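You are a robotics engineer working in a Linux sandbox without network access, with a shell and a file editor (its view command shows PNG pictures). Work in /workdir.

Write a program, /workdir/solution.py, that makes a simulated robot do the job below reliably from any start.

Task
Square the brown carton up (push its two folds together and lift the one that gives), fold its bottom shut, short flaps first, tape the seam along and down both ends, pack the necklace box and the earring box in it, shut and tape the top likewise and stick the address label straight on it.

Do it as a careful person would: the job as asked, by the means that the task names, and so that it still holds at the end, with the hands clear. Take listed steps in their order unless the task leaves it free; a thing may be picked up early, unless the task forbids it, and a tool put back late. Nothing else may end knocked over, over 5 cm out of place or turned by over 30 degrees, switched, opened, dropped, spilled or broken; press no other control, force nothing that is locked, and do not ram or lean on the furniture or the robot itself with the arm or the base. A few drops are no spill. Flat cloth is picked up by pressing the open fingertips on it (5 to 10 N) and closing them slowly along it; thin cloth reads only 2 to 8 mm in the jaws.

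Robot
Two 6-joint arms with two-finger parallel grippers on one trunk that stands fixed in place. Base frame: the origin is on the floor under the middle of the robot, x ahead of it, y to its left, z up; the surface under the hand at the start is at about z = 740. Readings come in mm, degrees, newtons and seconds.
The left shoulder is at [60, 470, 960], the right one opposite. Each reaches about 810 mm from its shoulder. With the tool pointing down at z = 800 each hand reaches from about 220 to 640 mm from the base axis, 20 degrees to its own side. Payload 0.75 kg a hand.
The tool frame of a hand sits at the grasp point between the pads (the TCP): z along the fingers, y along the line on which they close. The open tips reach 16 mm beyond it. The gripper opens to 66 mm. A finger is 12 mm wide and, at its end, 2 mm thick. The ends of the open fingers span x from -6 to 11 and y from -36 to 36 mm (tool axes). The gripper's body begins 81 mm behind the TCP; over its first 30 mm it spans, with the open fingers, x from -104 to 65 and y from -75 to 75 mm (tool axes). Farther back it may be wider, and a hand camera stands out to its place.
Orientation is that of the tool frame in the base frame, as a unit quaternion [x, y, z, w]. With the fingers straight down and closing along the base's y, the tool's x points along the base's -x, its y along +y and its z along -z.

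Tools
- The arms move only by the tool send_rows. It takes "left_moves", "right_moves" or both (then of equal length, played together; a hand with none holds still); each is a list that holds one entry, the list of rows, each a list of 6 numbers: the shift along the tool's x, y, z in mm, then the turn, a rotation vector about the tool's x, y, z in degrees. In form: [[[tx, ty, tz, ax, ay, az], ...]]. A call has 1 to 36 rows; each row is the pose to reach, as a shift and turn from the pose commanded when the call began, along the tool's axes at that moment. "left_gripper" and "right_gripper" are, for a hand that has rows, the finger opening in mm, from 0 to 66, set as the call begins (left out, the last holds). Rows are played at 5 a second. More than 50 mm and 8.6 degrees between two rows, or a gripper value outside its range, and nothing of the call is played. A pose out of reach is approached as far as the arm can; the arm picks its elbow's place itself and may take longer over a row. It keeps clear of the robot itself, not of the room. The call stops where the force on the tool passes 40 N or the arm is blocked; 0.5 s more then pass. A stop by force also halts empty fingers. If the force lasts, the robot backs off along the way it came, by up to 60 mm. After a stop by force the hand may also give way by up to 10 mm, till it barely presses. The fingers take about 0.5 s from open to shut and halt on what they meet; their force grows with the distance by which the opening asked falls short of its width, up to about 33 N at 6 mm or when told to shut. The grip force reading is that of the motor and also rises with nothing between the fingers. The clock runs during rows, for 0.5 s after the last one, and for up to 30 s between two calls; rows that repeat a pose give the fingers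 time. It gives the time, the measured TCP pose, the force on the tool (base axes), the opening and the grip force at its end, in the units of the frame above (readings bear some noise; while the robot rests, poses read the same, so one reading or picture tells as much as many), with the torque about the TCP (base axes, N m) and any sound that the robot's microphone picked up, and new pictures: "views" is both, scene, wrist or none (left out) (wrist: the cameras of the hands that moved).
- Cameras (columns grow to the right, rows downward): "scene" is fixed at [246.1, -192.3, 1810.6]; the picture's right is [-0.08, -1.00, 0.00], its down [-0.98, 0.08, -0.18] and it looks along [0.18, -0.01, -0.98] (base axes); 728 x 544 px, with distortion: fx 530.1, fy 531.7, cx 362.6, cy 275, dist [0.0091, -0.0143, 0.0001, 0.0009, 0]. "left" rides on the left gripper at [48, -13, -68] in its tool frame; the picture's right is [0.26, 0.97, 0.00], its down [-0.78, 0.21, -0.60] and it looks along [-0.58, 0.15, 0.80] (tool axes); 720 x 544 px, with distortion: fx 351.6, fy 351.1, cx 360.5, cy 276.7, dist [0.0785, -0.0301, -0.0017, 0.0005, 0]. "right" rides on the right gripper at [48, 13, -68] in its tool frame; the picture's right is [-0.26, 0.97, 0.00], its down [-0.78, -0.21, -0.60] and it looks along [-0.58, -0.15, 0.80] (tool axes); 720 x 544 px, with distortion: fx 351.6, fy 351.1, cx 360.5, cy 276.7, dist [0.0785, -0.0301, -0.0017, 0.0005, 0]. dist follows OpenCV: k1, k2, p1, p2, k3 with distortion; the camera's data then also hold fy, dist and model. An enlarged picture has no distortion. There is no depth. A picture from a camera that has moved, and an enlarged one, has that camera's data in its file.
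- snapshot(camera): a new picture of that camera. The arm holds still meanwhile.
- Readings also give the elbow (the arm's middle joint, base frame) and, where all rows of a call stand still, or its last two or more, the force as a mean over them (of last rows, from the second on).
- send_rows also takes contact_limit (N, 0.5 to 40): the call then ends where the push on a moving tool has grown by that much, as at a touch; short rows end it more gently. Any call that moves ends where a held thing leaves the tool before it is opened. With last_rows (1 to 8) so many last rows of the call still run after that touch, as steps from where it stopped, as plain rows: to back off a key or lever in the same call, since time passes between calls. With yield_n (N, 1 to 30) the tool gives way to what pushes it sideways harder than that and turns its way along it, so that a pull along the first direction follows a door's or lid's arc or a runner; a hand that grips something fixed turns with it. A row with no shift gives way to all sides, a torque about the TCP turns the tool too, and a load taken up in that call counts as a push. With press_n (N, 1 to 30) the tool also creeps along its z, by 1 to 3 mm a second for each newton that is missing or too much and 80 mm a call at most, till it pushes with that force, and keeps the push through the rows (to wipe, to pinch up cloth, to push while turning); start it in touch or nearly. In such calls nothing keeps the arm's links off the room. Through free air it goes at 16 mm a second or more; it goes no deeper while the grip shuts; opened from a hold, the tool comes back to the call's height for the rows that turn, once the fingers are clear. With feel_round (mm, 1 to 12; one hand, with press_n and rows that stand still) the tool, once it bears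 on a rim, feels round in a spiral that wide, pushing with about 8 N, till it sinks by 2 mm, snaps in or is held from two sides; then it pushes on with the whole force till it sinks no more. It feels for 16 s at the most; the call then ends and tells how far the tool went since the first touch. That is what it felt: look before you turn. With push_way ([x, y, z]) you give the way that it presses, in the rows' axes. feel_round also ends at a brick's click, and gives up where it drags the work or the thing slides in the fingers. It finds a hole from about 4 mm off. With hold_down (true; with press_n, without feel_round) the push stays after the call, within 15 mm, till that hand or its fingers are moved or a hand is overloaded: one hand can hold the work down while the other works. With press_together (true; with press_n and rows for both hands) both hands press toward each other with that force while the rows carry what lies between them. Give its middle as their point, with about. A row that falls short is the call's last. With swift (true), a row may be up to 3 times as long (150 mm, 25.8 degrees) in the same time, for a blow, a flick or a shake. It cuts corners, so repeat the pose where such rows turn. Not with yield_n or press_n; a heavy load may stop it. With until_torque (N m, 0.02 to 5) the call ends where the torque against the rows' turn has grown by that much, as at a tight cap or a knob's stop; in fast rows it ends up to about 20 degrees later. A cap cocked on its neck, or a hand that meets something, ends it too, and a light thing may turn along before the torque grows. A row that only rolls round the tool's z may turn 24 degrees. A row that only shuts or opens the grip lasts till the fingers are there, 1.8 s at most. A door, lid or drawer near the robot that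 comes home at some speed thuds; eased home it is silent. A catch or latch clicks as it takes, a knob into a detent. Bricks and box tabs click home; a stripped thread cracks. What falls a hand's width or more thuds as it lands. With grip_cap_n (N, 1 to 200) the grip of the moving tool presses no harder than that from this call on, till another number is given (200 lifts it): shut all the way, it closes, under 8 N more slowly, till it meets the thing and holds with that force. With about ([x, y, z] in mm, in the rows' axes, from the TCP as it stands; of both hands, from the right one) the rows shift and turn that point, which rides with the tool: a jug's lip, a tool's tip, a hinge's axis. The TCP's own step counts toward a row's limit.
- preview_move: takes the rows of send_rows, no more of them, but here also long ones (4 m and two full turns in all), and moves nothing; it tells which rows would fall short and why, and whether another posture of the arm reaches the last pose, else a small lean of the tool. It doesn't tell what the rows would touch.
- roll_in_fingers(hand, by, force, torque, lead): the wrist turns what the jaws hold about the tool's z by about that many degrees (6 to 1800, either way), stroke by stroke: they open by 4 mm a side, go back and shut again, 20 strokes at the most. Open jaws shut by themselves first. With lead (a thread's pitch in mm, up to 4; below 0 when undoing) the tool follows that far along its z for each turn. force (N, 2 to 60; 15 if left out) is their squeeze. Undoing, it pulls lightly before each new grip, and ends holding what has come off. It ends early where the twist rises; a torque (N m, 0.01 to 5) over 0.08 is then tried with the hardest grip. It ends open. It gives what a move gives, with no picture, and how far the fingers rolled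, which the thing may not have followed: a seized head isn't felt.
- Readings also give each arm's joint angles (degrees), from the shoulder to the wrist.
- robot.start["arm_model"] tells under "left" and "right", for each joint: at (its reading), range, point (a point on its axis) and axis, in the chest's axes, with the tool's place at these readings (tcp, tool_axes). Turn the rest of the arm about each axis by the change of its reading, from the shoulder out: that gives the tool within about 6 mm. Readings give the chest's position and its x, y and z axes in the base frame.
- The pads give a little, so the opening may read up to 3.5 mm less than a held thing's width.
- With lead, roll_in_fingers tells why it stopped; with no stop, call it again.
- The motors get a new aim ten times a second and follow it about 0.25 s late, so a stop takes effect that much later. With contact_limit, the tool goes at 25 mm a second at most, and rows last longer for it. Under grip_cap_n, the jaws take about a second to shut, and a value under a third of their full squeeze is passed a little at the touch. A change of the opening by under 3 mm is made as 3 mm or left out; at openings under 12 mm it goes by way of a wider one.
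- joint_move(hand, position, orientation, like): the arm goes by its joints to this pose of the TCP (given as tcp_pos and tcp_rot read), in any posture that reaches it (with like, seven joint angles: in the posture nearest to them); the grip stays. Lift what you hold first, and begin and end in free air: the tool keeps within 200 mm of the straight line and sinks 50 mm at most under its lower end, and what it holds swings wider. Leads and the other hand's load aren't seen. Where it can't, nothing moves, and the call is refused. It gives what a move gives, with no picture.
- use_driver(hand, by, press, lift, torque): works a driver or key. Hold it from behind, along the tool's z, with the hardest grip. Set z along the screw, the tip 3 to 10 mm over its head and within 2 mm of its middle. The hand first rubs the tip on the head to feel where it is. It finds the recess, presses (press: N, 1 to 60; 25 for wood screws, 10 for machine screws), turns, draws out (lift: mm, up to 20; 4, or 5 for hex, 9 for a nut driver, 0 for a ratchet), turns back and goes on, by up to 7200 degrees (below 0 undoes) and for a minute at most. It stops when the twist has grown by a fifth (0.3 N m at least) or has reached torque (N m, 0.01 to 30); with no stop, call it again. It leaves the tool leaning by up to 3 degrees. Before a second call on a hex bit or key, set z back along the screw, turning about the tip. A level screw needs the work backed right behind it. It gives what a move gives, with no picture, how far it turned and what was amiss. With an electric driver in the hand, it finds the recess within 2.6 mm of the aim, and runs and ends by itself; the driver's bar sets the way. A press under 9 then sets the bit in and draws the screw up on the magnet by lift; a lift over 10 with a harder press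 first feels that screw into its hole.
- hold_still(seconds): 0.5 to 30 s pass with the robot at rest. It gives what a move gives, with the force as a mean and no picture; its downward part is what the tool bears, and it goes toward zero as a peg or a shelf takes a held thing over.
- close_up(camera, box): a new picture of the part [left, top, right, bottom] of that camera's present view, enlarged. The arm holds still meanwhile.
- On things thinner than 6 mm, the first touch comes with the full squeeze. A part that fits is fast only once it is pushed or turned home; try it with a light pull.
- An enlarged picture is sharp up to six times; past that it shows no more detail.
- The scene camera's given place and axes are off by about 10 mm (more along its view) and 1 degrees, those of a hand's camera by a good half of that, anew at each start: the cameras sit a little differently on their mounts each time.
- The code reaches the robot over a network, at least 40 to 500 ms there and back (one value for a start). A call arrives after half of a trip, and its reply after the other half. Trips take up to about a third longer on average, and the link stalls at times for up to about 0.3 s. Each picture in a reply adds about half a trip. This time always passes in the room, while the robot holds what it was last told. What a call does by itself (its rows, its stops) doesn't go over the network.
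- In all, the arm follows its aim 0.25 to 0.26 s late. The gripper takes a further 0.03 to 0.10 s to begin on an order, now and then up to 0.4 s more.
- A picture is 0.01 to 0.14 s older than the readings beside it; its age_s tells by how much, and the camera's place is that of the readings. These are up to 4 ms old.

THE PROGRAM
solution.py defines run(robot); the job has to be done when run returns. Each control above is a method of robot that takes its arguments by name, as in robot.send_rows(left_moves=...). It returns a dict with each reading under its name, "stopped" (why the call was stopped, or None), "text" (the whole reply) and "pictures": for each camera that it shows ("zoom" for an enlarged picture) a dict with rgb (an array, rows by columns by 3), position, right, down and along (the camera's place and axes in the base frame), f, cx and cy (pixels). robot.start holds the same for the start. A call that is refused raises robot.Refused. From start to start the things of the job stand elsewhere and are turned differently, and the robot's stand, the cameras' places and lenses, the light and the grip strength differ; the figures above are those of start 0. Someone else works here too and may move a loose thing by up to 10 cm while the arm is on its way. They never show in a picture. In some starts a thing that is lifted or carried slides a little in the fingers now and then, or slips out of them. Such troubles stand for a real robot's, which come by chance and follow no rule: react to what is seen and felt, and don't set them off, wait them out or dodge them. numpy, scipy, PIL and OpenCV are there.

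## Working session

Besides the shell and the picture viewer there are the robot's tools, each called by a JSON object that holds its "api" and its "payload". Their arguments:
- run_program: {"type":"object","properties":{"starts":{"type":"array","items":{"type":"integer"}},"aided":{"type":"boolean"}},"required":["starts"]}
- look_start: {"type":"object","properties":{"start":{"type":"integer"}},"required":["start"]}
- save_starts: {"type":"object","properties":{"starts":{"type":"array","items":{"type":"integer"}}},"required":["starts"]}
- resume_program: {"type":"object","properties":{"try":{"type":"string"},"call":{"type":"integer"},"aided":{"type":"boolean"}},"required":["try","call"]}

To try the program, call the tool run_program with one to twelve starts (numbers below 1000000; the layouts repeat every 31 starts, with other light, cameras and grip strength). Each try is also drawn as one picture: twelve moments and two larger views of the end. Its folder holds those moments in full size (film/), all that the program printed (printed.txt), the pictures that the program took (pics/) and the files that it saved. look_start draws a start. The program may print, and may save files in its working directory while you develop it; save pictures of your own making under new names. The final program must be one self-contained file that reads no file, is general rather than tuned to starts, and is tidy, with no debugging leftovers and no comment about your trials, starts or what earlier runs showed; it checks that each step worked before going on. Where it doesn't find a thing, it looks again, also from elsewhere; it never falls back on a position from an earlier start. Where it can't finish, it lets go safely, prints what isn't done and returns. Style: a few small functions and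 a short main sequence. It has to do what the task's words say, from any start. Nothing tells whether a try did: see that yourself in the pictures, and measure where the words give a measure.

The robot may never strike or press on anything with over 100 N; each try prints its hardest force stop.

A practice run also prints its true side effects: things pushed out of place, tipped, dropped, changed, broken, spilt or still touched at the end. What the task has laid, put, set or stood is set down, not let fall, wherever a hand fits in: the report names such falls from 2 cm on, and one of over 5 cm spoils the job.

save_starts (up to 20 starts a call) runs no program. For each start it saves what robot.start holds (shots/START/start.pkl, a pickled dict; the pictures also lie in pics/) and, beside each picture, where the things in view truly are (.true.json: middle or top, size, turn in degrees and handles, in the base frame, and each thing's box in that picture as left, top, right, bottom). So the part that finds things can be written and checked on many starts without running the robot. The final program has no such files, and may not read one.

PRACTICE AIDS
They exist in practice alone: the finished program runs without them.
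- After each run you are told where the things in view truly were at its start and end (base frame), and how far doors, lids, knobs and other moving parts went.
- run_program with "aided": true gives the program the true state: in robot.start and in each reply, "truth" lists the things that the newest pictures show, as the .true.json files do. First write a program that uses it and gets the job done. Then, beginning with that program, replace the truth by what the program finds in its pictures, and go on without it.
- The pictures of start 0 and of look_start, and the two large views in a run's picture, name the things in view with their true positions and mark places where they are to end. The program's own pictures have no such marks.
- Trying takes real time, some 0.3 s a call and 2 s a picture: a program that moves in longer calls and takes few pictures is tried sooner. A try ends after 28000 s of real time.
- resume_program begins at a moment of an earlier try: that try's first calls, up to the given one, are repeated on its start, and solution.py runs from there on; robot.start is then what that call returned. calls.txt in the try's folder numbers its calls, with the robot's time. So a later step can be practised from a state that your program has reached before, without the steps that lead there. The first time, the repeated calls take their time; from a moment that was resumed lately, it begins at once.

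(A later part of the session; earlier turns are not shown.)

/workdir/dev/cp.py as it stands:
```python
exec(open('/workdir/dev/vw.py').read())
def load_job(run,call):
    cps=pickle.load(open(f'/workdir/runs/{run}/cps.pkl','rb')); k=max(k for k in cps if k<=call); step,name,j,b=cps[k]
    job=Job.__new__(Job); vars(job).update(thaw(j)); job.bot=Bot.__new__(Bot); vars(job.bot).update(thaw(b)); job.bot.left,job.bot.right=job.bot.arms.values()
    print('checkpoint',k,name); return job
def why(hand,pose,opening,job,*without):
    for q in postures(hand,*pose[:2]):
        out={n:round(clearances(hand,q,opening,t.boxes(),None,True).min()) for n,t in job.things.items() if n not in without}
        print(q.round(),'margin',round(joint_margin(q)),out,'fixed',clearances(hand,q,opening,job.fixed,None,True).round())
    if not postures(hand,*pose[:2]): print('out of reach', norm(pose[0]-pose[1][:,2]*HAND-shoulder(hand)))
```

```bash
cd /workdir && cat src/s4*.py && cat src/s9*.py
```

```text
# ---------------------------------------------------------------- calibration on the leaflet

PARKED = {'left': np.array([-10., -25, 110, 0, 90, 0]), 'right': np.array([-25., -25, 110, 0, 90, 0])}
GLANCES = {'right': [((280, -480, 1160), -50), ((470, -480, 1160), 100), ((280, 50, 1040), 150),
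                     ((280, 50, 1160), 50), ((280, -80, 1040), -50)],
           'left': [((470, 120, 1040), 0), ((380, 120, 1160), -100), ((280, -150, 1160), -100),
                    ((470, -20, 940), 0), ((280, -20, 1160), 150)]}
ERROR_SPREAD = np.array([1, .6, .6, 2, 2, 3, 8, 8, 8, .5, .5] * 2 + [15, 15, 15, 1.2, 1.2, 1.2, 150, 15, .05])


def camera_mount(hand):
    s = SIDE[hand]
    return np.array([48, -13 * s, -68]), frame([-.58, .15 * s, .8], np.array([-.78, .21 * s, -.6]))


def eye_pose(hand, place, target, roll=0, dip=12):
    """Tool pose that puts the hand's camera at the place, with the target so many degrees above its axis."""
    offset, mount = camera_mount(hand)
    R = frame(np.subtract(target, place), Z) @ rz(roll) @ rx(-dip) @ mount.T
    return place - R @ offset, R


def leaflet_axes(yaw=0, slope=30):
    return rz(yaw) @ ry(slope) @ frame(X, -Z)


def match_spots(a, b, spots):
    """Where spots of one grey picture lie in another that is nearly aligned with it."""
    def peak(before, at, after):
        return .5 * (before - after) / min(before - 2 * at + after, -1e-9)

    found = []
    for x, y in spots:
        fit = cv2.matchTemplate(b[y - 15:y + 16, x - 15:x + 16], a[y - 11:y + 12, x - 11:x + 12], cv2.TM_CCOEFF_NORMED)
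        j, i = np.unravel_index(fit.argmax(), fit.shape)
        if fit[j, i] > .9 and 0 < min(i, j) and max(i, j) < 8:
            found.append([(x, y), (x + i - 4 + peak(*fit[j, i - 1:i + 2]), y + j - 4 + peak(*fit[j - 1:j + 2, i]))])
    return np.array(found, float).reshape(-1, 2, 2).transpose(1, 0, 2)


def match_leaflet(first, view, leaflet):
    """Pixels of the same spots of the leaflet in two views, or None."""
    size = np.array([760, 520])
    grid = np.dstack(np.meshgrid(*map(np.arange, size))).astype(float)

    def place(xy):
        return leaflet[0] + (xy - size / 2) @ leaflet[1][:, :2].T

    def flat(source, xy):
        return cv2.cvtColor(source.sample(place(xy)), cv2.COLOR_RGB2GRAY)

    def mapping(here, there, within):
        H, good = cv2.findHomography(here, there, cv2.RANSAC, within) if len(here) >= 15 else (None, None)
        return (H, good.ravel() > 0) if H is not None and good.sum() >= 15 else (None, None)

    a, sift = flat(first, grid), cv2.SIFT_create(contrastThreshold=.02)
    (keys_a, marks_a), (keys_b, marks_b) = (sift.detectAndCompute(image, None) for image in (a, flat(view, grid)))
    if min(len(keys_a), len(keys_b)) < 20:
        return None
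    pairs = [m for m, second in cv2.BFMatcher().knnMatch(marks_a, marks_b, 2) if m.distance < .8 * second.distance]
    H, _ = mapping(np.array([keys_a[m.queryIdx].pt for m in pairs]), np.array([keys_b[m.trainIdx].pt for m in pairs]), 2)
    spots = cv2.goodFeaturesToTrack(a, 300, .02, 9).reshape(-1, 2).astype(int)
    spots = spots[((spots >= 16) & (spots < size - 16)).all(1)]
    for _ in range(2):
        if H is None:
            return None
        b = flat(view, cv2.perspectiveTransform(grid, H))
        here, there = match_spots(*(cv2.GaussianBlur(image, (0, 0), 1) for image in (a, b)), spots)
        there = cv2.perspectiveTransform(there[None], H)[0] if len(there) else there
        H, good = mapping(here, there, .7)
    return None if H is None else (first.pixels(place(here[good])), view.pixels(place(there[good])))


def fit_errors(first, matches, middle):
    """Joint offsets and camera errors for each camera, the leaflet's plane, and the miss that remains in pixels."""
    def errors(x):
        return {'left': (x[:6], x[6:11]), 'right': (x[11:17], x[17:22]), 'scene': (None, x[22:28])}

    def spots(x, pixels):
        normal = leaflet_axes(x[29], 30 + x[30])[:, 2]
        return first.on_plane(pixels, middle + x[28] * X, normal, first.corrected(*errors(x)[first.camera]))

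    def misses(scaled):
        x = scaled * ERROR_SPREAD
        return np.concatenate([(view.pixels(spots(x, here), view.corrected(*errors(x)[view.camera])) - there).ravel()
                               for view, here, there in matches] + [scaled])

    rough = least_squares(misses, np.zeros(len(ERROR_SPREAD)), max_nfev=15)
    fit = least_squares(misses, rough.x, loss='soft_l1', f_scale=.5, max_nfev=15)
    x = fit.x * ERROR_SPREAD
    points = spots(x, np.vstack([here for _, here, _ in matches]))
    return errors(x), (np.median(points, 0), leaflet_axes(x[29], 30 + x[30])), np.median(np.abs(fit.fun))


def calibrate(bot, aside):
    """Look at the leaflet from many postures to learn how joints and cameras truly stand. Gives its bulk."""
    leaflet, matches = (np.array([740., -200, 870]), leaflet_axes()), []

    def glance(hand, place, roll, dip=12):
        for q in postures(hand, *eye_pose(hand, place, leaflet[0], roll, dip))[:1]:
            if joint_margin(q) > 2:
                bot.swing({hand: q})
                return bot.view(hand)
        return None

    def add(view):
        match = view and match_leaflet(first, view, leaflet)
        matches.extend([(view, *match)] if match else [])

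    bot.swing(PARKED)
    first = glance('right', (300, aside - 250, 1040), 0, 20)
    for hand, glances in GLANCES.items():
        for place, roll in glances:
            add(glance(hand, place, roll))
            if len(matches) == 2:
                leaflet = fit_errors(first, matches, leaflet[0])[1]
        bot.swing({hand: PARKED[hand]})
    add(bot.view('scene', bot.view().box_round(Box(*leaflet, (440, 320, 0)).skin())))
    cameras = [view.camera for view, _, _ in matches]
    if min(cameras.count('left'), cameras.count('right'), 3 * cameras.count('scene')) < 3:
        raise Trouble('the leaflet was not seen well enough to calibrate the cameras')
    errors, leaflet, miss = fit_errors(first, matches, leaflet[0])
    if miss > .8:
        raise Trouble('the views of the leaflet do not agree')
    for hand, arm in bot.arms.items():
        change = errors[hand][0] - arm.offsets
        arm.q, arm.goal, (arm.offsets, arm.mount) = arm.q + change, arm.goal + change, errors[hand]
    bot.scene_error = errors['scene'][1]
    point, axes = leaflet
    return Box(point + axes[:, 1] * (TABLE + 133 - point[2]) / axes[2, 1], axes, (500, 305, 10))


# ---------------------------------------------------------------- the job

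def until(job, done, action, *arguments, tries=3):
    """Repeat an action till its result is seen."""
    for _ in range(tries):
        if done():
            return
        action(job, *arguments)
    if not done():
        raise Trouble(f'{action.__name__.replace("_", " ")} did not work')


def get_ready(job):
    for hand in SIDE:
        job.bot.jump(hand)
    job.things.clear()
    job.leaflet = calibrate(job.bot, 50 * job.retries)
    job.fixed.append(job.leaflet)
    job.survey()


def make_room(job):
    choose_places(job)
    clear_the_way(job)


def bring_carton(job, place):
    until(job, lambda: not job.carton.lying, stand_up)
    within = (15, 5) if job.retries else (30, 9)
    until(job, lambda: near(job.carton, place, *within), carry if job.carton.upper[3] < 30 else slide_shut, place)


def square_carton(job):
    if job.carton.shear < 20:
        until(job, lambda: near(job.carton, job.squaring_place, 18, 7), drag_flat)
    until(job, lambda: abs(job.carton.shear - 90) < 12, square_up)


def shut_and_tape(job, place):
    bring_carton(job, place)
    if min(job.carton.upper[1::2]) < 30:
        until(job, lambda: min(job.carton.upper[::2]) > 50, fold_short_flaps)
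        for side in SHORT_FLAPS:
            crimp(job, side)
            until(job, lambda: job.carton.upper[side] > 80, crimp, side)
    bare = bare_ends(job)
    if 1 in bare:
        tape_far_half(job)
    if -1 in bare:
        tape_near_half(job)
    if bare:
        put_gun_down(job)
        job.measure(job.carton)
        if bare_ends(job):
            raise Trouble('a part of the seam has no tape')


def turn_carton(job):
    if not job.carton.lying and not job.carton.lower[0]:
        bring_carton(job, job.turning_place)
    until(job, lambda: job.carton.lower[0], turn_over)


def pack_boxes(job):
    for item, side in zip(ITEMS, (1, -1)):
        if item.name not in job.packed:
            bring_carton(job, job.top_place)
            until(job, lambda: max(job.carton.upper[1::2]) < -7, spread_long_flaps)
            pack_item(job, item.name, side)


def shut_top(job):
    job.gun_rest = job.gun_home
    shut_and_tape(job, job.top_place)


def put_gun_back(job):
    until(job, lambda: not job.things['tape gun'].upside_down, flip_gun)
    bring_gun(job, job.gun_rest.place)


def stick_label(job):
    if not job.label:
        if not job.bot.left.held:
            bring_carton(job, job.top_place)
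            peel_label(job)
        lay_label(job)
    press_label(job)


STEPS = [('find the things', get_ready), ('make room', make_room), ('square the carton up', square_carton),
         ('fold and tape the bottom', lambda job: shut_and_tape(job, job.bottom_place)),
         ('turn the carton over', turn_carton), ('pack the two boxes', pack_boxes),
         ('fold and tape the top', shut_top), ('put the tape gun back', put_gun_back), ('stick the label on', stick_label)]


def let_go(job):
    """End all pressing and take the hands away. What they carry stays in them."""
    bot = job.bot
    for hand, arm in bot.arms.items():
        bot.jump(hand)
        if arm.held and arm.opening < 15 and not isinstance(arm.held, Label):
            job.things[arm.held.name], arm.held = arm.held.moved(*arm.pose).variants()[0], None
        arm.busy = False
        if not arm.held and 1 < arm.opening < 60:
            with suppress(Trouble):
                bot.grip(hand, min(66, arm.opening + 35))
    for hand, arm in bot.arms.items():
        if isinstance(arm.held, Gun):
            park_gun(job)
        elif np.abs(arm.goal - WATCH[hand]).max() > 5:
            with suppress(Trouble):
                bot.go(hand, shifted(arm.aim, -25 * arm.aim[1][:, 2] * (not arm.held)), speed=8)
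            with suppress(Trouble):
                rise(bot, [hand], 120 if arm.held else 70)
    job.withdraw()


def put_down(job):
    """Lay down the tape gun or a box that a hand still carries."""
    if job.bot.right.held:
        put_gun_down(job)
    if isinstance(job.bot.left.held, Item):
        set_item_down(job)


def recover(job):
    """After a mishap, free the hands and find everything again."""
    let_go(job)
    for name in ('carton', 'tape gun'):
        if name in job.things:
            job.find(job.things[name])
    for item in [thing for thing in job.things.values() if isinstance(thing, Item)]:
        find_item(job, item)
    put_down(job)
    if job.gun_home:
        put_gun_back(job)


def attempt(job, step, most=6):
    for job.retries in range(most):
        try:
            if job.retries:
                recover(job)
            return step(job)
        except Trouble as trouble:
            if job.retries == most - 1:
                raise
            print(f'Trying again: {trouble}.')


def run(robot):
    job = Job(robot)
    for done, (_, step) in enumerate(STEPS):
        try:
            attempt(job, step)
        except Exception as trouble:
            for action in (let_go, put_down):
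                with suppress(Trouble):
                    action(job)
            print(f'Stopped: {trouble}. Not done: {", ".join(what for what, _ in STEPS[done:])}.')
            return
    print('The carton is packed, taped and labelled.')
```

```bash
cd /workdir && cat src/s8_a*.py
```

```text
# ---------------------------------------------------------------- where to work

SWINGS = (-12, 0, 12, 24)


def clearance(things, room):
    return gaps(skin([box for thing in things for box in thing.boxes()], 40), room).min()


def elbow_room(hand, pose, opening, room, touching=False):
    """How far a hand in the pose keeps from the room, less what it lacks in reach and in its joints' play."""
    return max((min(30, clearances(hand, q, opening, room, None, touching).min()) - lack(q[2], 30)
                - 3 * lack(min(joint_margin(q), q[4] - 10), 12) for q in postures(hand, *pose[:2])[:1]), default=-99)


def blend(thing, place, shares=(0, .33, .66, 1), lift=0):
    """The thing on its way to a place."""
    step = np.r_[place[:2] - thing.place[:2], wrap(place[2] - thing.yaw)]
    return [thing.placed(thing.place + step * share, lift) for share in shares]


def near(thing, place, within, turn):
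    return norm(thing.place[:2] - place[:2]) < within and abs(wrap(thing.yaw - place[2])) < turn


def cheapest(cost, ideal, weights, *ranges):
    """The place (x, y, yaw) from the ranges with the least sum of its cost and its weighted distance from the ideal."""
    places = np.array(list(itertools.product(*ranges)), float)
    distances, best = np.abs(places - ideal) @ weights, (np.inf, None)
    for k in np.argsort(distances):
        if distances[k] < best[0]:
            best = min(best, (distances[k] + cost(places[k]), k))
    return places[best[1]]


def choose_places(job):
    """Places for squaring the carton, for folding and taping it, for turning it over and for raising the tape gun."""
    flat, gun = job.carton, job.things['tape gun']
    job.gun_rest = gun.placed((job.front + 250, job.left_edge - 925, 0))
    stays = job.things['label feeder'].boxes() + job.gun_rest.boxes() + [job.leaflet]
    erect = flat.but(shear=90, R=np.eye(3)).resting()
    turns = somersault(erect.folded(range(4), 90))

    def squaring(place):
        carton = flat.placed(place)
        left = min(3 * lack(min(elbow_room('left', anchor(carton, swing, 18, 0, up), 0, stays + [PLATFORM]) for up in (0, 50)), 12)
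                   + 2 * overstretch('left', anchor(carton, swing, 0, 0), 52) for swing in SWINGS[:3])
        return (left + 3 * lack(elbow_room('right', notch(carton, 2, 12), 66, stays), 12) + 4 * lack(clearance([carton, sheared(carton, 135)], stays), 20)
                + 2 * lack(anchor(carton, 0, 0, 0)[0][0], job.front + 30) + 2 * lack(place[0], job.front + 100)
                + 2 * lack(720, norm(carton.at(-150, 0, 100)[:2] - shoulder('left')[:2])))

    def working(place):
        return 3 * lack(clearance([erect.placed(place)], stays), 40) + 3 * lack(place[0], job.front + 70)

    def packing(place):
        return working(place) + 4 * lack(622, norm(place[:2] - shoulder('left')[:2]))

    def turning(place):
        steps = [step.placed(place) for step in turns[::2]]
        hands = [elbow_room(hand, spindle(step, hand, 1, 0, 20), 66 * (hand == 'right'), stays) for hand in SIDE for step in steps[::5]]
        return 3 * lack(clearance(steps, stays), 25) + 3 * lack(min(hands), 10) + 3 * lack(place[0], job.front + 55)

    def raising(place):
        return 4 * lack(clearance([gun.placed(place)], [job.leaflet]), 25) + lack(place[0], job.front + 150)

    job.squaring_place = cheapest(squaring, (465, -200, -90), (.4, .1, .6), range(405, 501, 15), range(-360, -60, 10), range(-100, -59, 10))
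    if near(flat, np.array([462, -220, -88]), 150, 13) and 425 < flat.place[0] < 500 and squaring(flat.place) < 10:
        job.squaring_place = flat.place
    job.bottom_place = cheapest(working, (395, -85, -50), (1, .7, 4), range(355, 446, 10), range(-145, -20, 10), (-58, -50))
    job.top_place = cheapest(packing, (395, -40, -50), (1, .7, 4), range(345, 446, 10), range(-100, 0, 10), (-58, -50))
    job.turning_place = cheapest(turning, (410, -90, -86), (1, .3, 3), range(365, 456, 15), range(-210, -20, 15), (-86, -78))
    job.raising_place = cheapest(raising, (470, -460, 32), (1, 1, 1), range(410, 531, 15), range(-520, -440, 20), [32])
    square, turned = flat.placed(job.squaring_place), [step.placed(job.turning_place) for step in turns]
    hands = [('left', anchor(square, 6, 10, 0), 0), ('right', notch(square, 2, 12), 66),
             ('left', spindle(turned[-1], 'left', 1, 0, 20), 0), ('right', spindle(turned[-1], 'right', 1, 0, 20), 66)]
    cartons = blend(flat, job.squaring_place)[1:] + [sheared(square, 135)] + turned
    boxes = [box for hand, pose, opening in hands for q in postures(hand, *pose[:2])[:1] for box in arm_boxes(hand, q, opening)]
    job.keep_out = ([box.grown(15) for box in boxes + [box for carton in cartons for box in carton.boxes()]]
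                    + [erect.placed(place).grown(45) for place in (job.bottom_place, job.top_place, job.turning_place)])


# ---------------------------------------------------------------- the two small boxes

def item_grip(item, height=0, lean=16):
    return item.at(-4, 0, item.half[2] - 1 + height), item.R @ aimed(0, 90 - lean)


def pick_item(job, name, leans=(16,)):
    """Take a box by its long sides. Close to the label the hand tilts away, and the box follows as the fingers shut."""
    bot = job.bot

    def gripped(item, turn, tilt):
        return item.but(centre=item.centre + Z * abs(tilt) / 5, R=item.R @ rz(turn) @ rx(tilt))

    def best(item, *tilts):
        options = {(turn, tilt, lean): [item_grip(gripped(item, turn, tilt), height, lean) for height in (70, 28, 0)]
                   for turn in (0, 180) for tilt in tilts for lean in leans}
        return Plan('left', options, 66, job.room(name), cost=lambda _, tilt, lean: (lean + abs(tilt)) / 2)

    def planner(item):
        with suppress(NoWay):
            upright = best(item, 0)
            if clearances('left', upright.joints[-1], 66, job.things['label feeder'].boxes()).min() > 2:
                return [upright]
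        return [best(item, 0, 15, -15)]

    item, plan = engage(job, name, planner)
    bot.go('left', plan.poses[1])
    bot.settle('left')
    if not near(job.measure(item), item.place, 10, 6):
        raise Lost(f'the {name} has moved')
    bot.go('left', plan.poses[2], speed=8)
    bot.grip('left', 0, 12)
    if abs(bot.left.opening + 1 - 2 * item.half[1]) > 5:
        raise Trouble(f'the {name} is not between the fingers')
    del job.things[name]
    bot.left.held = gripped(item, *plan.key[:2]).seen_from(*bot.left.pose)
    rise(bot, ['left'], 70)


def holding(held, thing, height=0):
    """Tool pose that brings what is held to where the thing is, or above it."""
    R = thing.R @ held.R.T
    return thing.centre + Z * height - R @ held.centre, R


def set_item_down(job):
    """Stand the box that the left hand holds on a free part of the table."""
    bot, held = job.bot, job.bot.left.held
    item = held.but(centre=Z * (TABLE + held.half[2]), R=np.eye(3))
    room = job.room()
    things = [box for thing in job.things.values() for box in thing.boxes()]

    def cost(place):
        there = item.placed(place)
        corners = there.skin()
        tight = (lack(clearance([there], job.keep_out), 5) + lack(clearance([there, item.placed(place, 60)], things), 25)
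                 + lack(corners[:, 0].min(), job.front - 8) + lack(job.left_edge + 15, corners[:, 1].max()))
        return 4 * tight + 2 * lack(min(elbow_room('left', pose, 66, room, True) for pose in (item_grip(there), holding(held, there))), 8)

    item = item.placed(cheapest(cost, (job.front + 110, job.left_edge - 50, -45), (.05, .05, .02),
                                range(job.front + 20, 660, 20), range(0, job.left_edge, 15), (45, 0, -45, -90, -135)))
    plan = Plan('left', {(): [holding(held, item, height) for height in (70, 20, 0)]}, 50, room)
    travel(bot, 'left', plan.joints[0], room)
    bot.go('left', plan.poses[1])
    bot.settle('left')
    bot.go('left', plan.poses[2], speed=5)
    bot.grip('left', 66)
    bot.left.held = None
    leave(job, ['left'], item)


def clear_the_way(job):
    """Move the tape gun and the small boxes aside if they lie where the carton or the hands will need room."""
    if clearance([job.things['tape gun']], job.keep_out) < 0:
        bring_gun(job, job.gun_rest.place)
    job.gun_rest = job.things['tape gun']
    for name in sorted((item.name for item in ITEMS), key=lambda name: -job.things[name].centre[1]):
        if clearance([job.things[name]], job.keep_out) < -4:
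            pick_item(job, name, (16, 32, 45))
            set_item_down(job)


def pack_item(job, name, side):
    """Lay a box in the carton beside the seam. It goes in tilted, so that the gripper clears the flaps."""
    bot = job.bot
    pick_item(job, name)
    held = bot.left.held

    def inside(carton):
        height = 2 * CARD + 1 + held.half[1] * sin(16) + held.half[2] * cos(16)
        return held.but(centre=carton.at(0, side * 29, height - TOP), R=carton.R @ rx(side * 16))

    def planner(carton):
        p, R = holding(held, inside(carton))
        poses = [(p + Z * 185, R @ ry(-14))] + [(p + Z * height, R) for height in (120, 40, 0)]
        return [Plan('left', {(): poses}, 50, job.room())]

    carton, plan = engage(job, 'carton', planner)
    bot.go('left', plan.poses[1])
    bot.settle('left')
    bot.go('left', *plan.poses[2:], speed=8)
    bot.grip('left', 60)
    bot.left.held = None
    p, R = plan.poses[-1]
    bot.go('left', (p - R[:, 2] * 15, R), plan.poses[2], plan.poses[0], speed=10)
    job.withdraw()
    find_item(job, held.placed(job.measure(carton).place))
    if name not in job.packed:
        raise Lost(f'the {name} is not in the carton')


def shows_on_floor(job, colour):
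    """Whether a fair patch of the colour is seen inside the carton."""
    carton = job.carton
    floor = carton.centre + area(-90, 90, -60, 60, 2 * CARD + 30 - TOP, 4) @ carton.R.T
    for view in (evidence.view for evidence in job.look_at(carton)):
        points = floor[in_sight(view.eye[0], floor, carton.boxes())]
        if len(points) and (view.sample(points[None], colour_maps(view.rgb)[colour]) > .8).sum() * 16 > 700:
            return True
    return False


def find_item(job, item):
    """See whether a box lies in the carton, or else where."""
    open_top = job.carton.lower[0]
    if not (open_top and shows_on_floor(job, item.colour)):
        inside = job.find(item).seen_from(job.carton.centre, job.carton.R).centre
        if not open_top or (np.abs(inside) > job.carton.half).any():
            return
    job.packed.add(item.name)
    job.things.pop(item.name, None)


# ---------------------------------------------------------------- squaring the carton and standing it up

def drag_flat(job, share=1):
    """Slide the flat carton to its place under two pressing fingertips, or as far as they reach."""
    bot, force = job.bot, 7

    def press(carton, hand, x, z, dip, roll, height=0, force=0):
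        point = np.r_[carton.at(x, 0, z)[:2], TABLE + 10 + height]
        return tip_at(point, aimed(heading(job.carton.at(x, 0, z) - shoulder(hand)), dip, roll), Z * force)

    def way(carton):
        return blend(carton, job.squaring_place, np.linspace(0, share, 4))

    def planner(carton):
        return [Plan(hand, {key: [press(carton, hand, *key, 40)] + [press(step, hand, *key) for step in way(carton)]
                            for key in itertools.product(xs, (-30, 30, -100, 100), (90, 75, 60, 50, 42), (0, 90, -90))},
                     0, job.room('carton'), cost=lambda x, z, dip, roll: (90 - dip) * (.3 if roll else .5) + abs(z) / 10)
                for hand, xs in (('left', (-150, -90, -50)), ('right', (150, 110)))]

    try:
        carton, *plans = engage(job, 'carton', planner)
    except NoWay:
        if share < .4:
            raise
        return drag_flat(job, share * .55)
    steps = way(carton)
    for part, *bearing in ((steps[:1], 2, 0), (steps[:1], 0, force), (steps[1:], 0, force), (steps[-1:], 0, 0)):
        bot.follow({plan.hand: [press(step, plan.hand, *plan.key, *bearing) for step in part] for plan in plans},
                   speed=7, turn=3)
    return leave(job, SIDE, steps[-1], height=50)


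def fold_frame(carton):
    """Middle of the lowest wall of a lying carton, on the table, and the way along it."""
    along = carton.R[:, 0]
    return np.r_[carton.centre[:2], TABLE] - along * WIDE / 2 * cos(carton.shear) + carton.R[:, 2] * 30, along


def sheared(carton, shear):
    """A lying carton at another shear, with its lowest wall where it was."""
    return carton.moved(carton.R[:, 0] * WIDE / 2 * (cos(shear) - cos(carton.shear)), np.eye(3)).but(shear=shear).resting()


def anchor(carton, swing, gap, force, height=0):
    """Left fingertips against the lower left fold. While they push, they also bear on the table."""
    origin, along = fold_frame(carton)
    way = rz(swing) @ along
    return tip_at(origin - along * (LONG / 2 + 1 + gap) + Z * (height + 1), frame(way - Z, way), Z * 4 * (force > 0) - along * force)


def notch(carton, angle, gap=0, push=0, down=0):
    """Right hand, open, with the tip of its outer finger in the right fold, which has come round by the angle."""
    origin, along = fold_frame(carton)
    outward = along * cos(angle) + Z * sin(angle)
    point = origin + along * (LONG / 2 + gap) + Z * CARD + outward * WIDE
    return tip_at(point, frame(-along * sin(27) - Z * cos(27), -along), along * push + outward * down, -33)


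def lift_fold(bot, left, right, angles, speed, most=16):
    pushes = np.interp(angles, (15, 40, 90), (most, 7, 3))
    bot.follow({'left': [left(0, max(push, 7)) for push in pushes],
                'right': [right(angle, 0, push) for angle, push in zip(angles, pushes)]}, speed=speed)


def opens(bot, left, right, first, push):
    """Push the folds together and lift the right one a little. If they don't come nearer as they should, go back."""
    bot.follow({'left': [left(14, 0, 8), left(9, .1)], 'right': [right(first, gap) for gap in (22, 6)]}, speed=6)
    bot.settle('right', .7)
    bot.follow({'left': [left(0, 4)], 'right': [right(first, 0, 1)]}, speed=3)
    bot.left.stand()
    if first > 2:
        return True
    lift_fold(bot, left, right, (2, 5, 10, 15), 4, push)
    lift_fold(bot, left, right, (22, 31), 8, push)
    if abs(norm(bot.left.pose[0] - bot.right.pose[0]) - norm(bot.left.aim[0] - bot.right.aim[0])) < 7:
        return True
    lift_fold(bot, left, right, (22, 15, 7), 8, push)
    bot.follow({'left': [left(20, 0, 8)], 'right': [right(7, 25)]}, speed=6)
    return False


def square_up(job):
    """Push the folds together and lift the right one round, well past square, since the card springs back."""
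    bot = job.bot

    def planner(carton):
        first, room = max(2, carton.shear - 5), job.room('carton')
        lefts = {(swing,): [anchor(carton, swing, 20, 0, 50), anchor(carton, swing, 9, 0)] for swing in SWINGS}
        rights = [shifted(notch(carton, first, 15), Z * 50)] + [notch(carton, angle, 15) for angle in (first, 45, 90, 140)]
        return [Plan('left', lefts, 0, room, cost=lambda swing: abs(swing) / 4 + overstretch('left', anchor(carton, swing, 0, 0), 52)),
                Plan('right', {(): rights}, 66, room)]

    def left(*how):
        return shifted(anchor(carton, *plan.key, *how), Z * bot.left.felt)

    def right(*how, height=0):
        return shifted(notch(carton, *how), Z * (bot.right.felt + height))

    carton, plan, _ = engage(job, 'carton', planner)
    first = max(2, carton.shear - 5)
    if first == 2:
        bot.feel_table('left', anchor(carton, *plan.key, 14, 0))
        bot.feel_table('right', shifted(notch(carton, 2, 15), Z * -7.8))
    if not any(opens(bot, left, partial(right, height=height), first, push) for height, push in ((0, 16), (-1.5, 18), (1.5, 20), (-3, 20))):
        raise Trouble('the carton does not open')
    lift_fold(bot, left, right, [angle for angle in range(40, 90, 10) if angle > first] + [90], 10)
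    bot.go('right', right(90, 0, 0, 8))
    bot.go('left', left(15, 0, 10), left(25, 0, 60), left(80, 0, 130))
    bot.go('right', *(right(angle, 0, 0, 8) for angle in range(100, 141, 10)), speed=8)
    bot.wait(5)
    bot.go('right', *(right(angle, 0, 0, (angle - 90) / 10) for angle in (130, 120, 110)), speed=8)
    bot.go('right', right(110, height=30), speed=8)
    leave(job, ['right'], *(sheared(carton, shear) for shear in (92, 66, 40, 2)), height=40)


def flap_grip(carton, side, depth, along, slant, flip):
    """Jaws on the free edge of a long flap."""
    hinge, axes = carton.flap(side, carton.upper[side])
    return carton.at(*hinge + axes @ [0, along, FLAP - depth]), carton.R @ axes @ rx(slant) @ frame(-Z, X * flip)


def move_by_flap(job, side, ways, slants):
    """Take the carton by a long flap with the right hand and move it along the best of the ways."""
    bot = job.bot

    def planner(carton):
        room, options = job.room('carton'), {}
        for way in ways(carton):
            tight = 2 * lack(clearance(way[1:-1], room[len(SURROUNDINGS):]), 20)
            for key in itertools.product((0, -20), slants, (1, -1)):
                options[(tight, way[-1], *key)] = ([flap_grip(way[0], side, -25, *key)] + [flap_grip(step, side, 11, *key) for step in way]
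                                                   + [flap_grip(way[-1], side, -30, *key)])
        return [Plan('right', options, 44, room, cost=lambda tight, *_: tight)]

    carton, plan = engage(job, 'carton', planner)
    bot.go('right', plan.poses[1], speed=8)
    bot.settle('right')
    bot.grip('right', 0)
    if not 1 < bot.right.opening < 6:
        raise Trouble('the flap is not between the fingers')
    bot.go('right', *plan.poses[2:-2], speed=12)
    bot.go('right', plan.poses[-2], speed=6)
    bot.grip('right', 30)
    bot.go('right', plan.poses[-1], speed=10)
    leave(job, ['right'], plan.key[1], height=30)


def stand_up(job):
    """Tip the lying carton onto its top flaps."""
    def ways(carton):
        for x, y in itertools.product({max(x, job.front + 70) for x in (385, 415)}, (-110, -160, -220, -280)):
            yield [step.but(R=step.R @ rx(-angle)).placed(step.place, lift).folded([1], bend) for angle, lift, bend in
                   ((0, 0, -8), (10, 55, -4), (25, 100, 0), (45, 120, 0), (65, 120, 0), (90, 100, 0), (90, 47, 0))
                   for step in blend(carton, np.array([x, y, max(carton.yaw, -88)]), [angle / 90])]

    move_by_flap(job, 1, ways, (-20, -10, 0, 10, 20))


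def carry(job, place):
    move_by_flap(job, 3, lambda carton: [[carton] + blend(carton, place, lift=22) + [carton.placed(place)]], (-10, 0, 10, 20))


# ---------------------------------------------------------------- moving the carton between two hands

def clasp(job, way, grasp, keys, openings):
    """Press on both short walls and move the carton through the poses of a way."""
    bot = job.bot

    def planner(carton):
        steps = way(carton)
        stages = [(steps[0], 20)] + [(step, 0) for step in steps] + [(steps[-1], 20)]
        rooms = [job.room('carton') + step.boxes() for step, _ in stages]
        return [Plan(hand, {key: [grasp(step, hand, *key, gap) for step, gap in stages] for key in keys[hand]},
                     openings[hand], rooms) for hand in SIDE]

    carton, *plans = engage(job, 'carton', planner)
    steps = way(carton)
    for part, gap, force, speed in ((steps[:1], 3, 0, 6), (steps[:1], 0, 12, 6), (steps[1:-1], 0, 12, 9),
                                    (steps[-1:], 0, 12, 6), (steps[-1:], 0, 0, 6), (steps[-1:], 20, 0, 8)):
        bot.follow({plan.hand: [grasp(step, plan.hand, *plan.key, gap, force) for step in part] for plan in plans},
                   speed=speed, turn=4)
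    return steps[-1]


def on_end(carton, hand, R, z, gap, force):
    outward = -SIDE[hand] * carton.R[:, 0]
    return tip_at(carton.at(0, 0, z) + outward * (END + gap), R, outward * force)


def slide_shut(job, place):
    """Carry the carton level when its flaps give no hold."""
    def grasp(carton, hand, slant, roll, gap, force=0):
        return on_end(carton, hand, aimed(carton.yaw + 180 * (hand == 'right') + slant[0], slant[1], roll), -5, gap + 3, force)

    def way(carton):
        return [carton] + blend(carton, place, lift=20) + [carton.placed(place)]

    def move(slants):
        return clasp(job, way, grasp, {hand: list(itertools.product(slants[hand], (0, 180))) for hand in SIDE}, {'left': 0, 'right': 0})

    slants = {'left': [(-40, 35), (-14, 60), (-25, 13), (0, 10)], 'right': [(-20, 35), (0, 60), (-20, 13), (0, 10)]}
    try:
        end = move(slants)
    except NoWay:
        end = move({hand: slants[hand] + [(-45, 13), (-45, 30), (-55, 20), (-35, 50), (-20, 60)] for hand in SIDE})
    leave(job, SIDE, end)


def somersault(carton):
    """The carton, standing or lying on its side, on its way till it stands upside down."""
    first, way = 90 * carton.lying, -1 if carton.R[2, 1] > .7 else 1
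    stages = ((20, 18), (45, 20), (70, 40), (90, 60), (110, 50), (135, 35), (160, 30), (180, 25), (180, 0))
    return [carton.but(R=carton.R @ rx(way * (first - angle))).resting().moved(Z * lift, np.eye(3))
            for angle, lift in ((first, 0), (first, 15)) + stages[3 * carton.lying:]]


def spindle(carton, hand, flip, roll, gap, force=0):
    """The left fingertips as a fixed point to turn about; the open right hand as a chuck that turns the carton."""
    if hand == 'left':
        return on_end(carton, hand, aimed(carton.yaw, 13, roll), -13, gap + 3, force)
    tilt = np.interp(carton.R[2, 2], (-1, -.9, .7, 1), (-10, -4, 3, 15))
    return on_end(carton, hand, carton.R @ ry(-tilt) @ frame(-X, Y * flip), -13, gap + 5 * abs(sin(tilt)), force)


def turn_over(job):
    keys = {'left': [(1, 0), (1, 180)], 'right': [(1, 0), (-1, 0)]}
    end = clasp(job, somersault, spindle, keys, {'left': 0, 'right': 66})
    leave(job, SIDE, *end.but(R=rz(end.yaw)).variants()[:3])


# ---------------------------------------------------------------- folding the flaps

def push_plan(job, carton, hand, side, stages, bearings, dips, room=()):
    """Closed fingertips through stages (the flap's angle; out, along and up on it), clear of the other hand's half."""
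    outward = carton.R @ carton.wall(side)[1][:, 0]
    room = job.room('carton') + [Box(carton.centre - outward * 100 + Z * 200, frame(outward, Z), (260, 400, 200)), *room]
    first, last = stages[0][0], stages[-1][0]
    options = {(bearing, dip, roll): [tip_at(carton.on_flap(side, *stage), aimed(
        heading(-outward) + bearing, dip[0] + (dip[1] - dip[0]) * (stage[0] - first) / (last - first), roll)) for stage in stages]
        for bearing in bearings for dip in dips for roll in (0, 90, 180, -90)}
    return Plan(hand, options, 0, [room + carton.folded([side], stage[0]).boxes() for stage in stages])


def fold_plan(job, carton, hand, side, last, along=0, room=()):
    angles = np.linspace(min(carton.upper[side], 45), last, 8)
    stages = [(angles[0], 27, along, 55)] + [(angle, CARD / 2, along, 55) for angle in angles]
    dips = ((45, 60), (55, 70), (60, 80)) if last > 100 else ((35, 45), (45, 55), (55, 65))
    return push_plan(job, carton, hand, side, stages, (-40, -20, 0, 20, 40, 55, 70), dips, room)


def fold_short_flaps(job):
    carton, *plans = engage(job, 'carton', lambda carton: [fold_plan(job, carton, 'left', 2, 122), fold_plan(job, carton, 'right', 0, 122)])
    push_flaps(job, plans)
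    leave(job, SIDE, carton.folded(SHORT_FLAPS, 62), height=80)


def crimp(job, side):
    """Squeeze a short flap down toward its wall till the crease has set."""
    bot = job.bot

    def planner(carton):
        Q = carton.R @ rz(90 * side)
        options = {(y, lean, flip): [tip_at(carton.centre + Q @ [x, y, z], Q @ frame(-Z, X * flip) @ ry(-lean))
                                     for x, z in ((98, 109), (94, 16), (102, 16))]
                   for y in (-20, 0, 20) for lean in (0, 10, 20, -10, -20) for flip in (1, -1)}
        return [Plan('right', options, 66, job.room('carton') + carton.folded([side], None).boxes())]

    carton, plan = engage(job, 'carton', planner)
    bot.go('right', *plan.poses[1:], speed=10)
    with suppress(Dropped):
        bot.grip('right', 14)
    bot.wait(12)
    bot.grip('right', 66)
    leave(job, ['right'], carton.folded([side], 88), height=95)


def spread_long_flaps(job):
    """Bend the long flaps outward, to make room for the gripper."""
    def planner(carton):
        return [push_plan(job, carton, hand, side, [(first, -24, 0, 105), (first, -24, 0, 58)] + [
            (angle, -10, 0, 58) for angle in np.linspace(first, -48, 4)[1:]], range(-90, 91, 30), ((55, 55), (65, 65), (75, 75)))
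            for hand, side in zip(SIDE, LONG_FLAPS) for first in [carton.upper[side]]]

    carton, *plans = engage(job, 'carton', planner)
    push_flaps(job, plans)
    job.bot.follow({plan.hand: [shifted(plan.poses[-1], Z * 50 - carton.R[:, 1] * SIDE[plan.hand] * 12)] for plan in plans}, speed=10)
    leave(job, SIDE, carton.folded(LONG_FLAPS, -15), height=30)


def bear_down(job, force):
    """Have the left hand press on the carton where it is, and stay there."""
    p, R = job.bot.left.aim
    job.bot.go('left', (p, R, wrench(Z * force, R @ [4, 0, 16])), speed=4)
    job.bot.left.busy = True


def seam_plan(job, carton):
    """The open left hand comes in over the flap that has sprung up and lands astride the seam, clear of the gun's way."""
    carton = carton.folded(range(4), 90)
    room = job.room('carton') + carton.boxes() + gun_room(carton, (15, 66, 25), (15, 110, 25))
    return Plan('left', {(bearing, dip, roll): [tip_at(carton.at(-70, y, TOP + z), aimed(carton.yaw + bearing, dip, roll))
                                                for y, z in ((16, 77), (16, 47), (8, 22), (0, 0))]
                         for bearing in (0, -15, -30) for dip in (38, 45, 52, 60) for roll in (0, 180)}, 66, room)


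def shut_long_flaps(job):
    """Fold both long flaps and leave the right hand on its own."""
    def planner(carton):
        return [fold_plan(job, carton, 'left', 1, 92), fold_plan(job, carton, 'right', 3, 92, 12, seam_plan(job, carton).boxes())]

    carton, *plans = engage(job, 'carton', planner)
    push_flaps(job, plans)
    job.bot.right.busy = True
    rise(job.bot, ['left'], 80)
    job.things['carton'] = carton.folded([0, 2, 3], 90).folded([1], 45)


def hold_flaps(job):
    """Leave the left hand holding both long flaps shut."""
    bot = job.bot
    carton, plan = engage(job, 'carton', lambda carton: [seam_plan(job, carton)])
    bot.go('left', *plan.poses[1:], speed=8)
    bear_down(job, 13)
    hands, bot.right.busy = ['right'] * bot.right.busy, False
    if not leave(job, hands, carton.folded(range(4), 90), height=80).shut:
        raise Trouble('the long flaps do not stay shut under the hand')
```

```bash
cd /workdir && cat dev/rc.py; echo ------; cat dev/rc5.py; cat src/dv_c3.py; ls -la /tmp/*.pkl | tail -20
```

```text
exec(open('/workdir/dev/cp.py').read())
import sys
from multiprocessing import Pool
def fit2(first, matches, middle, touches, free=0):
    def errors(x):
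        return {'left': (x[:6], x[6:11]), 'right': (x[11:17], x[17:22]), 'scene': (None, x[22:28])}
    def spots(x, pixels):
        normal = leaflet_axes(x[29], 30 + x[30])[:, 2]
        return first.on_plane(pixels, middle + x[28] * X, normal, first.corrected(*errors(x)[first.camera]))
    def misses(scaled):
        x = scaled * ERROR_SPREAD
        return np.concatenate([(view.pixels(spots(x, here), view.corrected(*errors(x)[view.camera])) - there).ravel()
                               for view, here, there in matches] + [scaled]+[[30*(forward(h,q+errors(x)[h][0])[0][2]-z) for h,q,z in touches]])
    rough = least_squares(misses, np.zeros(len(ERROR_SPREAD)), max_nfev=15)
    fit = least_squares(misses, rough.x, loss='soft_l1', f_scale=.5, max_nfev=15)
    x = fit.x * ERROR_SPREAD
    points = spots(x, np.vstack([here for _, here, _ in matches]))
    return errors(x), (np.median(points, 0), leaflet_axes(x[29], 30 + x[30])), np.median(np.abs(fit.fun)), fit.cost
def one(run):
    V=load_views(run); log=open(f'runs/{run}/log.txt').read()
    m=re.findall(r'felt (\S+) (\S+)',log)
    if not m: return
    felt=[float(v) for v in m[-1]]
    cps=pickle.load(open(f'runs/{run}/cps.pkl','rb')); job=load_job(run,[k for k,v in cps.items() if v[1]=='square_up'][0]); c=job.carton
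    touches=[]
    for h,pose,f in zip(SIDE,(anchor(c,0,14,0),shifted(notch(c,2,15),Z*-7.8)),felt):
        q=min(postures(h,*shifted(pose,Z*f)[:2]),key=lambda q:abs(q[3])); touches.append((h,q-job.bot.arms[h].offsets,pose[0][2]))
    first=V[0]; leaflet=(np.array([740., -200, 870]), leaflet_axes()); matches=[]
    for v in V[:13]: v.eye=v.told
    n=next(i for i,v in enumerate(V) if v.camera=='scene' and v.zoom)
    for v in V[1:n+1]:
        if v.camera=='scene' and not v.zoom: continue
        mt=match_leaflet(first,v,leaflet)
        if mt: matches.append((v,*mt))
        if len(matches)==2: leaflet=fit_errors(first,matches,leaflet[0])[1]
    res=[fit2(first,matches,leaflet[0],t) for t in ([],touches)]
    out=[f'{run} felt {felt} n {len(matches)} '+' | '.join(f'{r[1][0]} miss {r[2]:.2f} cost {r[3]:.0f}' for r in res)]
    for r in res: out.append('    '+' '.join(str(np.r_[r[0][h][0],r[0][h][1][:3]]) for h in SIDE)+str(r[0]['scene'][1]))
    pickle.dump(([r[0] for r in res],touches,leaflet,[(V.index(v),a,b) for v,a,b in matches]),open(f'/tmp/rc_{run}.pkl','wb'))
    return '\n'.join(out)
if __name__=='__main__':
    with Pool(4) as p:
        for o in p.imap(one,[r[5:] for r in sorted(glob.glob('runs/094_start*'))]): print(o)
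------
exec(open('/workdir/dev/cp.py').read())
np.set_printoptions(precision=2, suppress=True, linewidth=220)
def torque(hand,q):
    p, R, axes, points = chain(hand, q); _, _, elbow, wrist = points[:4]
    masses = ((.8, (points[0] + elbow) / 2, 2), (.3, elbow * .7 + wrist * .3, 3), (.4, elbow * .2 + wrist * .8, 4), (.15, wrist + R[:, 2] * 50, 5), (.55, p - R @ [10, 0, 105], 6))
    own = np.zeros(6)
    for mass, place, count in masses: own[:count] += mass * .00981 * (np.cross(place - points, -Z) * axes).sum(1)[:count]
    return own
RV=lambda v: Rotation.from_rotvec(np.radians(v)).as_matrix()
def fitarm(D,terms,show=False):
    h=D[0]['h']
    for d in D: d['t']=torque(h,d['q']); p0,R0=forward(h,d['q']); d['c']=R0.T@(d['told'][0]-p0),R0.T@d['told'][1]
    def model(d,x):
        q=d['q']+x[:6]; k=18
        for name,f,n in terms:
            if f: q=q+f(d)*x[k:k+n]
            k+=n
        p,R=forward(h,q); c=p+R@(d['c'][0]+x[6:9]); C=R@RV([x[9],x[10],0])@d['c'][1]
        G=RV(x[14:17]); return shoulder(h)+x[11:14]+G@(c-shoulder(h))*(1+x[17]/100),G@C
    def res(x):
        out=[]
        for d in D:
            c,C=model(d,x); r=np.degrees(Rotation.from_matrix(d['eye'][1]@C.T).as_rotvec()); out.append(np.r_[d['eye'][0]-c,r*6])
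        return np.array(out)
    n=18+sum(t[2] for t in terms); r=least_squares(lambda x:np.r_[res(x).ravel(),x*.02],np.zeros(n),method='lm'); e=res(r.x)
    return r.x,np.sqrt((e[:,:3]**2).mean()),np.sqrt((e[:,3:]**2).mean())/6,e
T={'flex':('flex',lambda d:d['t'],6),'gain':('gain',lambda d:d['q']/100,6),'sin':('sin',lambda d:sin(d['q']),6),'cos':('cos',lambda d:cos(d['q']),6),
   'sign':('sign',lambda d:np.tanh(d['t']/.1),6),'way':('way',lambda d:d['way'],6)}
if __name__=='__main__':
  for k in (19,12,14):
    P=pickle.load(open(f'/tmp/p_{k}.pkl','rb'))
    for h in SIDE:
        D=[d for d in P if d['h']==h]
        for a,b in zip([D[0]]+D,D): b['way']=np.sign(b['q']-a['q'])
        print(k,h,len(D))
        for names in ((),('flex',),('gain',),('sin','cos'),('sign',),('way',)):
            x,a,b,e=fitarm(D,[T[n] for n in names]); print('   ',names,'%.2f mm %.3f deg'%(a,b),x[18:] if names else x)
def survey_arms(job):
    bot = job.bot
    for hand in SIDE: bot.jump(hand)
    leaf = job.leaflet = calibrate(bot, 0); job.fixed += [leaf, span((175, -900, 740), (1100, 1100, 830))]
    rng = np.random.default_rng(1)
    for hand in SIDE:
        n = 0
        while n < 22:
            place = np.array([rng.uniform(230, 520), SIDE[hand]*rng.uniform(-130, 480), rng.uniform(900, 1250)])
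            qs = postures(hand, *eye_pose(hand, place, leaf.centre, rng.uniform(-180, 180), rng.uniform(0, 20)))
            qs = [q for q in qs if joint_margin(q) > 8 and abs(q[4]) > 15 and clearances(hand, q, 66, job.room()+bulk(bot.arms[other(hand)])).min() > 30]
            if not qs or norm(place-leaf.centre) > 640 or unit(place-leaf.centre)@leaf.R[:, 2]*np.sign(-leaf.R[0, 2]) < .6: continue
            q = qs[rng.integers(len(qs))]
            try: travel(bot, hand, q, job.room())
            except Trouble: continue
            bot.view(hand); n += 1
            if n % 7 == 0:
                for s in (1, -1):
                    bot.swing({hand: q+s*3}); bot.swing({hand: q}); bot.view(hand)
        travel(bot, hand, PARKED[hand], job.room())
STEPS = [('x', survey_arms)]
job_front = 0
Job.front = Job.left_edge = 0
-rw-r--r-- 1 agent agent  20871 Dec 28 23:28 /tmp/a.pkl
-rw-r--r-- 1 agent agent  21429 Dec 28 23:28 /tmp/b.pkl
-rw-r--r-- 1 agent agent 535204 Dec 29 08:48 /tmp/m_099_start12.pkl
-rw-r--r-- 1 agent agent 577447 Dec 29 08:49 /tmp/m_099_start14.pkl
-rw-r--r-- 1 agent agent 634322 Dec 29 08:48 /tmp/m_099_start19.pkl
-rw-r--r-- 1 agent agent  40214 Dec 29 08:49 /tmp/p_12.pkl
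-rw-r--r-- 1 agent agent  40816 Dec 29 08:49 /tmp/p_14.pkl
-rw-r--r-- 1 agent agent  40816 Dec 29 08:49 /tmp/p_19.pkl
-rw-r--r-- 1 agent agent  49575 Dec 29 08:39 /tmp/rc_094_start10.pkl
-rw-r--r-- 1 agent agent  51143 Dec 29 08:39 /tmp/rc_094_start12.pkl
-rw-r--r-- 1 agent agent  54631 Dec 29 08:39 /tmp/rc_094_start14.pkl
-rw-r--r-- 1 agent agent  58599 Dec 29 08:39 /tmp/rc_094_start18.pkl
-rw-r--r-- 1 agent agent  64039 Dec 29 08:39 /tmp/rc_094_start19.pkl
-rw-r--r-- 1 agent agent  59783 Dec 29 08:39 /tmp/rc_094_start20.pkl
-rw-r--r-- 1 agent agent  40935 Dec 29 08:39 /tmp/rc_094_start24.pkl
-rw-r--r-- 1 agent agent  66055 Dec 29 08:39 /tmp/rc_094_start26.pkl
-rw-r--r-- 1 agent agent  65575 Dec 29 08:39 /tmp/rc_094_start28.pkl
-rw-r--r-- 1 agent agent  54983 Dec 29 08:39 /tmp/rc_094_start29.pkl
-rw-r--r-- 1 agent agent  51751 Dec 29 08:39 /tmp/rc_094_start6.pkl
```

```bash
cd /workdir && cat dev/cp.py; echo -----; cat dev/rc3.py; echo ----; cat dev/rc4.py; echo; echo ----; OMP_NUM_THREADS=1 python3 dev/rc5.py 2>&1 | grep -v "^    ('" 
```

```text
exec(open('/workdir/dev/vw.py').read())
def load_job(run,call):
    cps=pickle.load(open(f'/workdir/runs/{run}/cps.pkl','rb')); k=max(k for k in cps if k<=call); step,name,j,b=cps[k]
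    job=Job.__new__(Job); vars(job).update(thaw(j)); job.bot=Bot.__new__(Bot); vars(job.bot).update(thaw(b)); job.bot.left,job.bot.right=job.bot.arms.values()
    print('checkpoint',k,name); return job
def why(hand,pose,opening,job,*without):
    for q in postures(hand,*pose[:2]):
        out={n:round(clearances(hand,q,opening,t.boxes(),None,True).min()) for n,t in job.things.items() if n not in without}
        print(q.round(),'margin',round(joint_margin(q)),out,'fixed',clearances(hand,q,opening,job.fixed,None,True).round())
    if not postures(hand,*pose[:2]): print('out of reach', norm(pose[0]-pose[1][:,2]*HAND-shoulder(hand)))
-----
exec(open('/workdir/dev/cp.py').read())
from multiprocessing import Pool
def one(run):
    V=load_views(run); cps=pickle.load(open(f'runs/{run}/cps.pkl','rb')); job=load_job(run,max(cps)); bot=job.bot
    for v in V:
        a=bot.arms.get(v.camera); v.eye=v.corrected(*((a.offsets,a.mount) if a else (None,bot.scene_error)))
    first=V[0]; leaflet=(job.leaflet.centre,job.leaflet.R); M=[]
    for i,v in enumerate(V[1:],1):
        if v.camera=='scene' and not v.zoom: continue
        mt=match_leaflet(first,v,leaflet)
        if mt: M.append((i,*mt))
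    for v in V: v.rgb=None
    pickle.dump(([vars(v) for v in V],leaflet,M),open(f'/tmp/m_{run}.pkl','wb'))
    return run,len(V),len(M),[len(m[1]) for m in M]
if __name__=='__main__':
    with Pool(2) as p:
        for o in p.imap(one,['099_start%d'%k for k in (19,12,14)]): print(o,flush=True)
----
exec(open('/workdir/dev/cp.py').read())
def loadm(run):
    D,leaflet,M=pickle.load(open(f'/tmp/m_{run}.pkl','rb')); V=[]
    for d in D: v=View.__new__(View); vars(v).update(d); V.append(v)
    return V,leaflet,M
def free_poses(V,leaflet,M):
    """bundle with free poses; first view fixed, plane normal free"""
    first=V[0]; M=[m for m in M if len(m[1])>35]
    def eye(v,x): return v.eye[0]+x[:3], Rotation.from_rotvec(np.radians(x[3:]/8)).as_matrix()@v.eye[1]
    def solve(n):
        nrm=leaflet[1]@rx(n[0])@ry(n[1])@Z; out=[]; res=[]
        for i,a,b in M:
            P=first.on_plane(a,leaflet[0],nrm); r=least_squares(lambda x:(V[i].pixels(P,eye(V[i],x))-b).ravel(),np.zeros(6),method='lm')
            out.append((i,eye(V[i],r.x),np.std(r.fun))); res.append(r.fun)
        return out,np.concatenate(res)
    n=least_squares(lambda n:solve(n-1)[1],np.ones(2),diff_step=.03,max_nfev=6).x-1
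    out=solve(n)[0]; print('normal',n,'px',np.median([o[2] for o in out]).round(2))
    return [(0,first.eye,0)]+out
if __name__=='__main__':
  for k in (19,12,14):
    V,leaflet,M=loadm(f'099_start{k}'); out=free_poses(V,leaflet,M)
    pickle.dump([dict(i=i,h=V[i].camera,q=V[i].q,told=V[i].told,eye=e,px=s,old=V[i].eye) for i,e,s in out],open(f'/tmp/p_{k}.pkl','wb'))

----
19 left 33
    () 0.29 mm 0.053 deg [ -0.71  -0.13   0.11   2.98   0.61   0.27  -3.5    4.69   9.14  -0.26   0.41   3.87   3.36 -10.63  -0.61  -0.25   0.75   0.06]
19 right 34
    () 0.37 mm 0.076 deg [-0.25  0.45 -0.71  2.91 -2.33 -0.84 -3.38 -0.85 -2.38 -0.17 -0.08 -0.61 -2.39 -3.88 -0.29 -0.51 -0.25 -0.02]
12 left 32
    () 0.63 mm 0.063 deg [ -0.42   0.11  -0.07   3.75  -0.88  -0.69   2.38   1.49  -1.07   0.43  -0.36   0.87  10.79 -10.36  -0.95   0.42   0.38   0.15]
12 right 34
    () 0.41 mm 0.050 deg [-0.87  0.23  0.54  4.74  0.66 -2.32  1.98  4.7   1.99  0.11 -0.26  6.75  1.06 -1.93 -0.13 -0.08 -0.87 -0.04]
14 left 33
    () 0.35 mm 0.088 deg [-0.45 -0.48  0.36  2.63  0.59 -1.13  6.72 -2.36 -4.78 -0.27 -0.24 -1.36  9.33  0.59 -0.1  -0.3   0.45  0.97]
14 right 34
    () 0.31 mm 0.062 deg [ 0.17 -0.11 -0.57 -0.81  0.78 -0.08 -4.56  1.54 -3.08 -0.21  0.32 -2.4  -2.2  -0.07  0.04 -0.02  0.16  0.77]
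```

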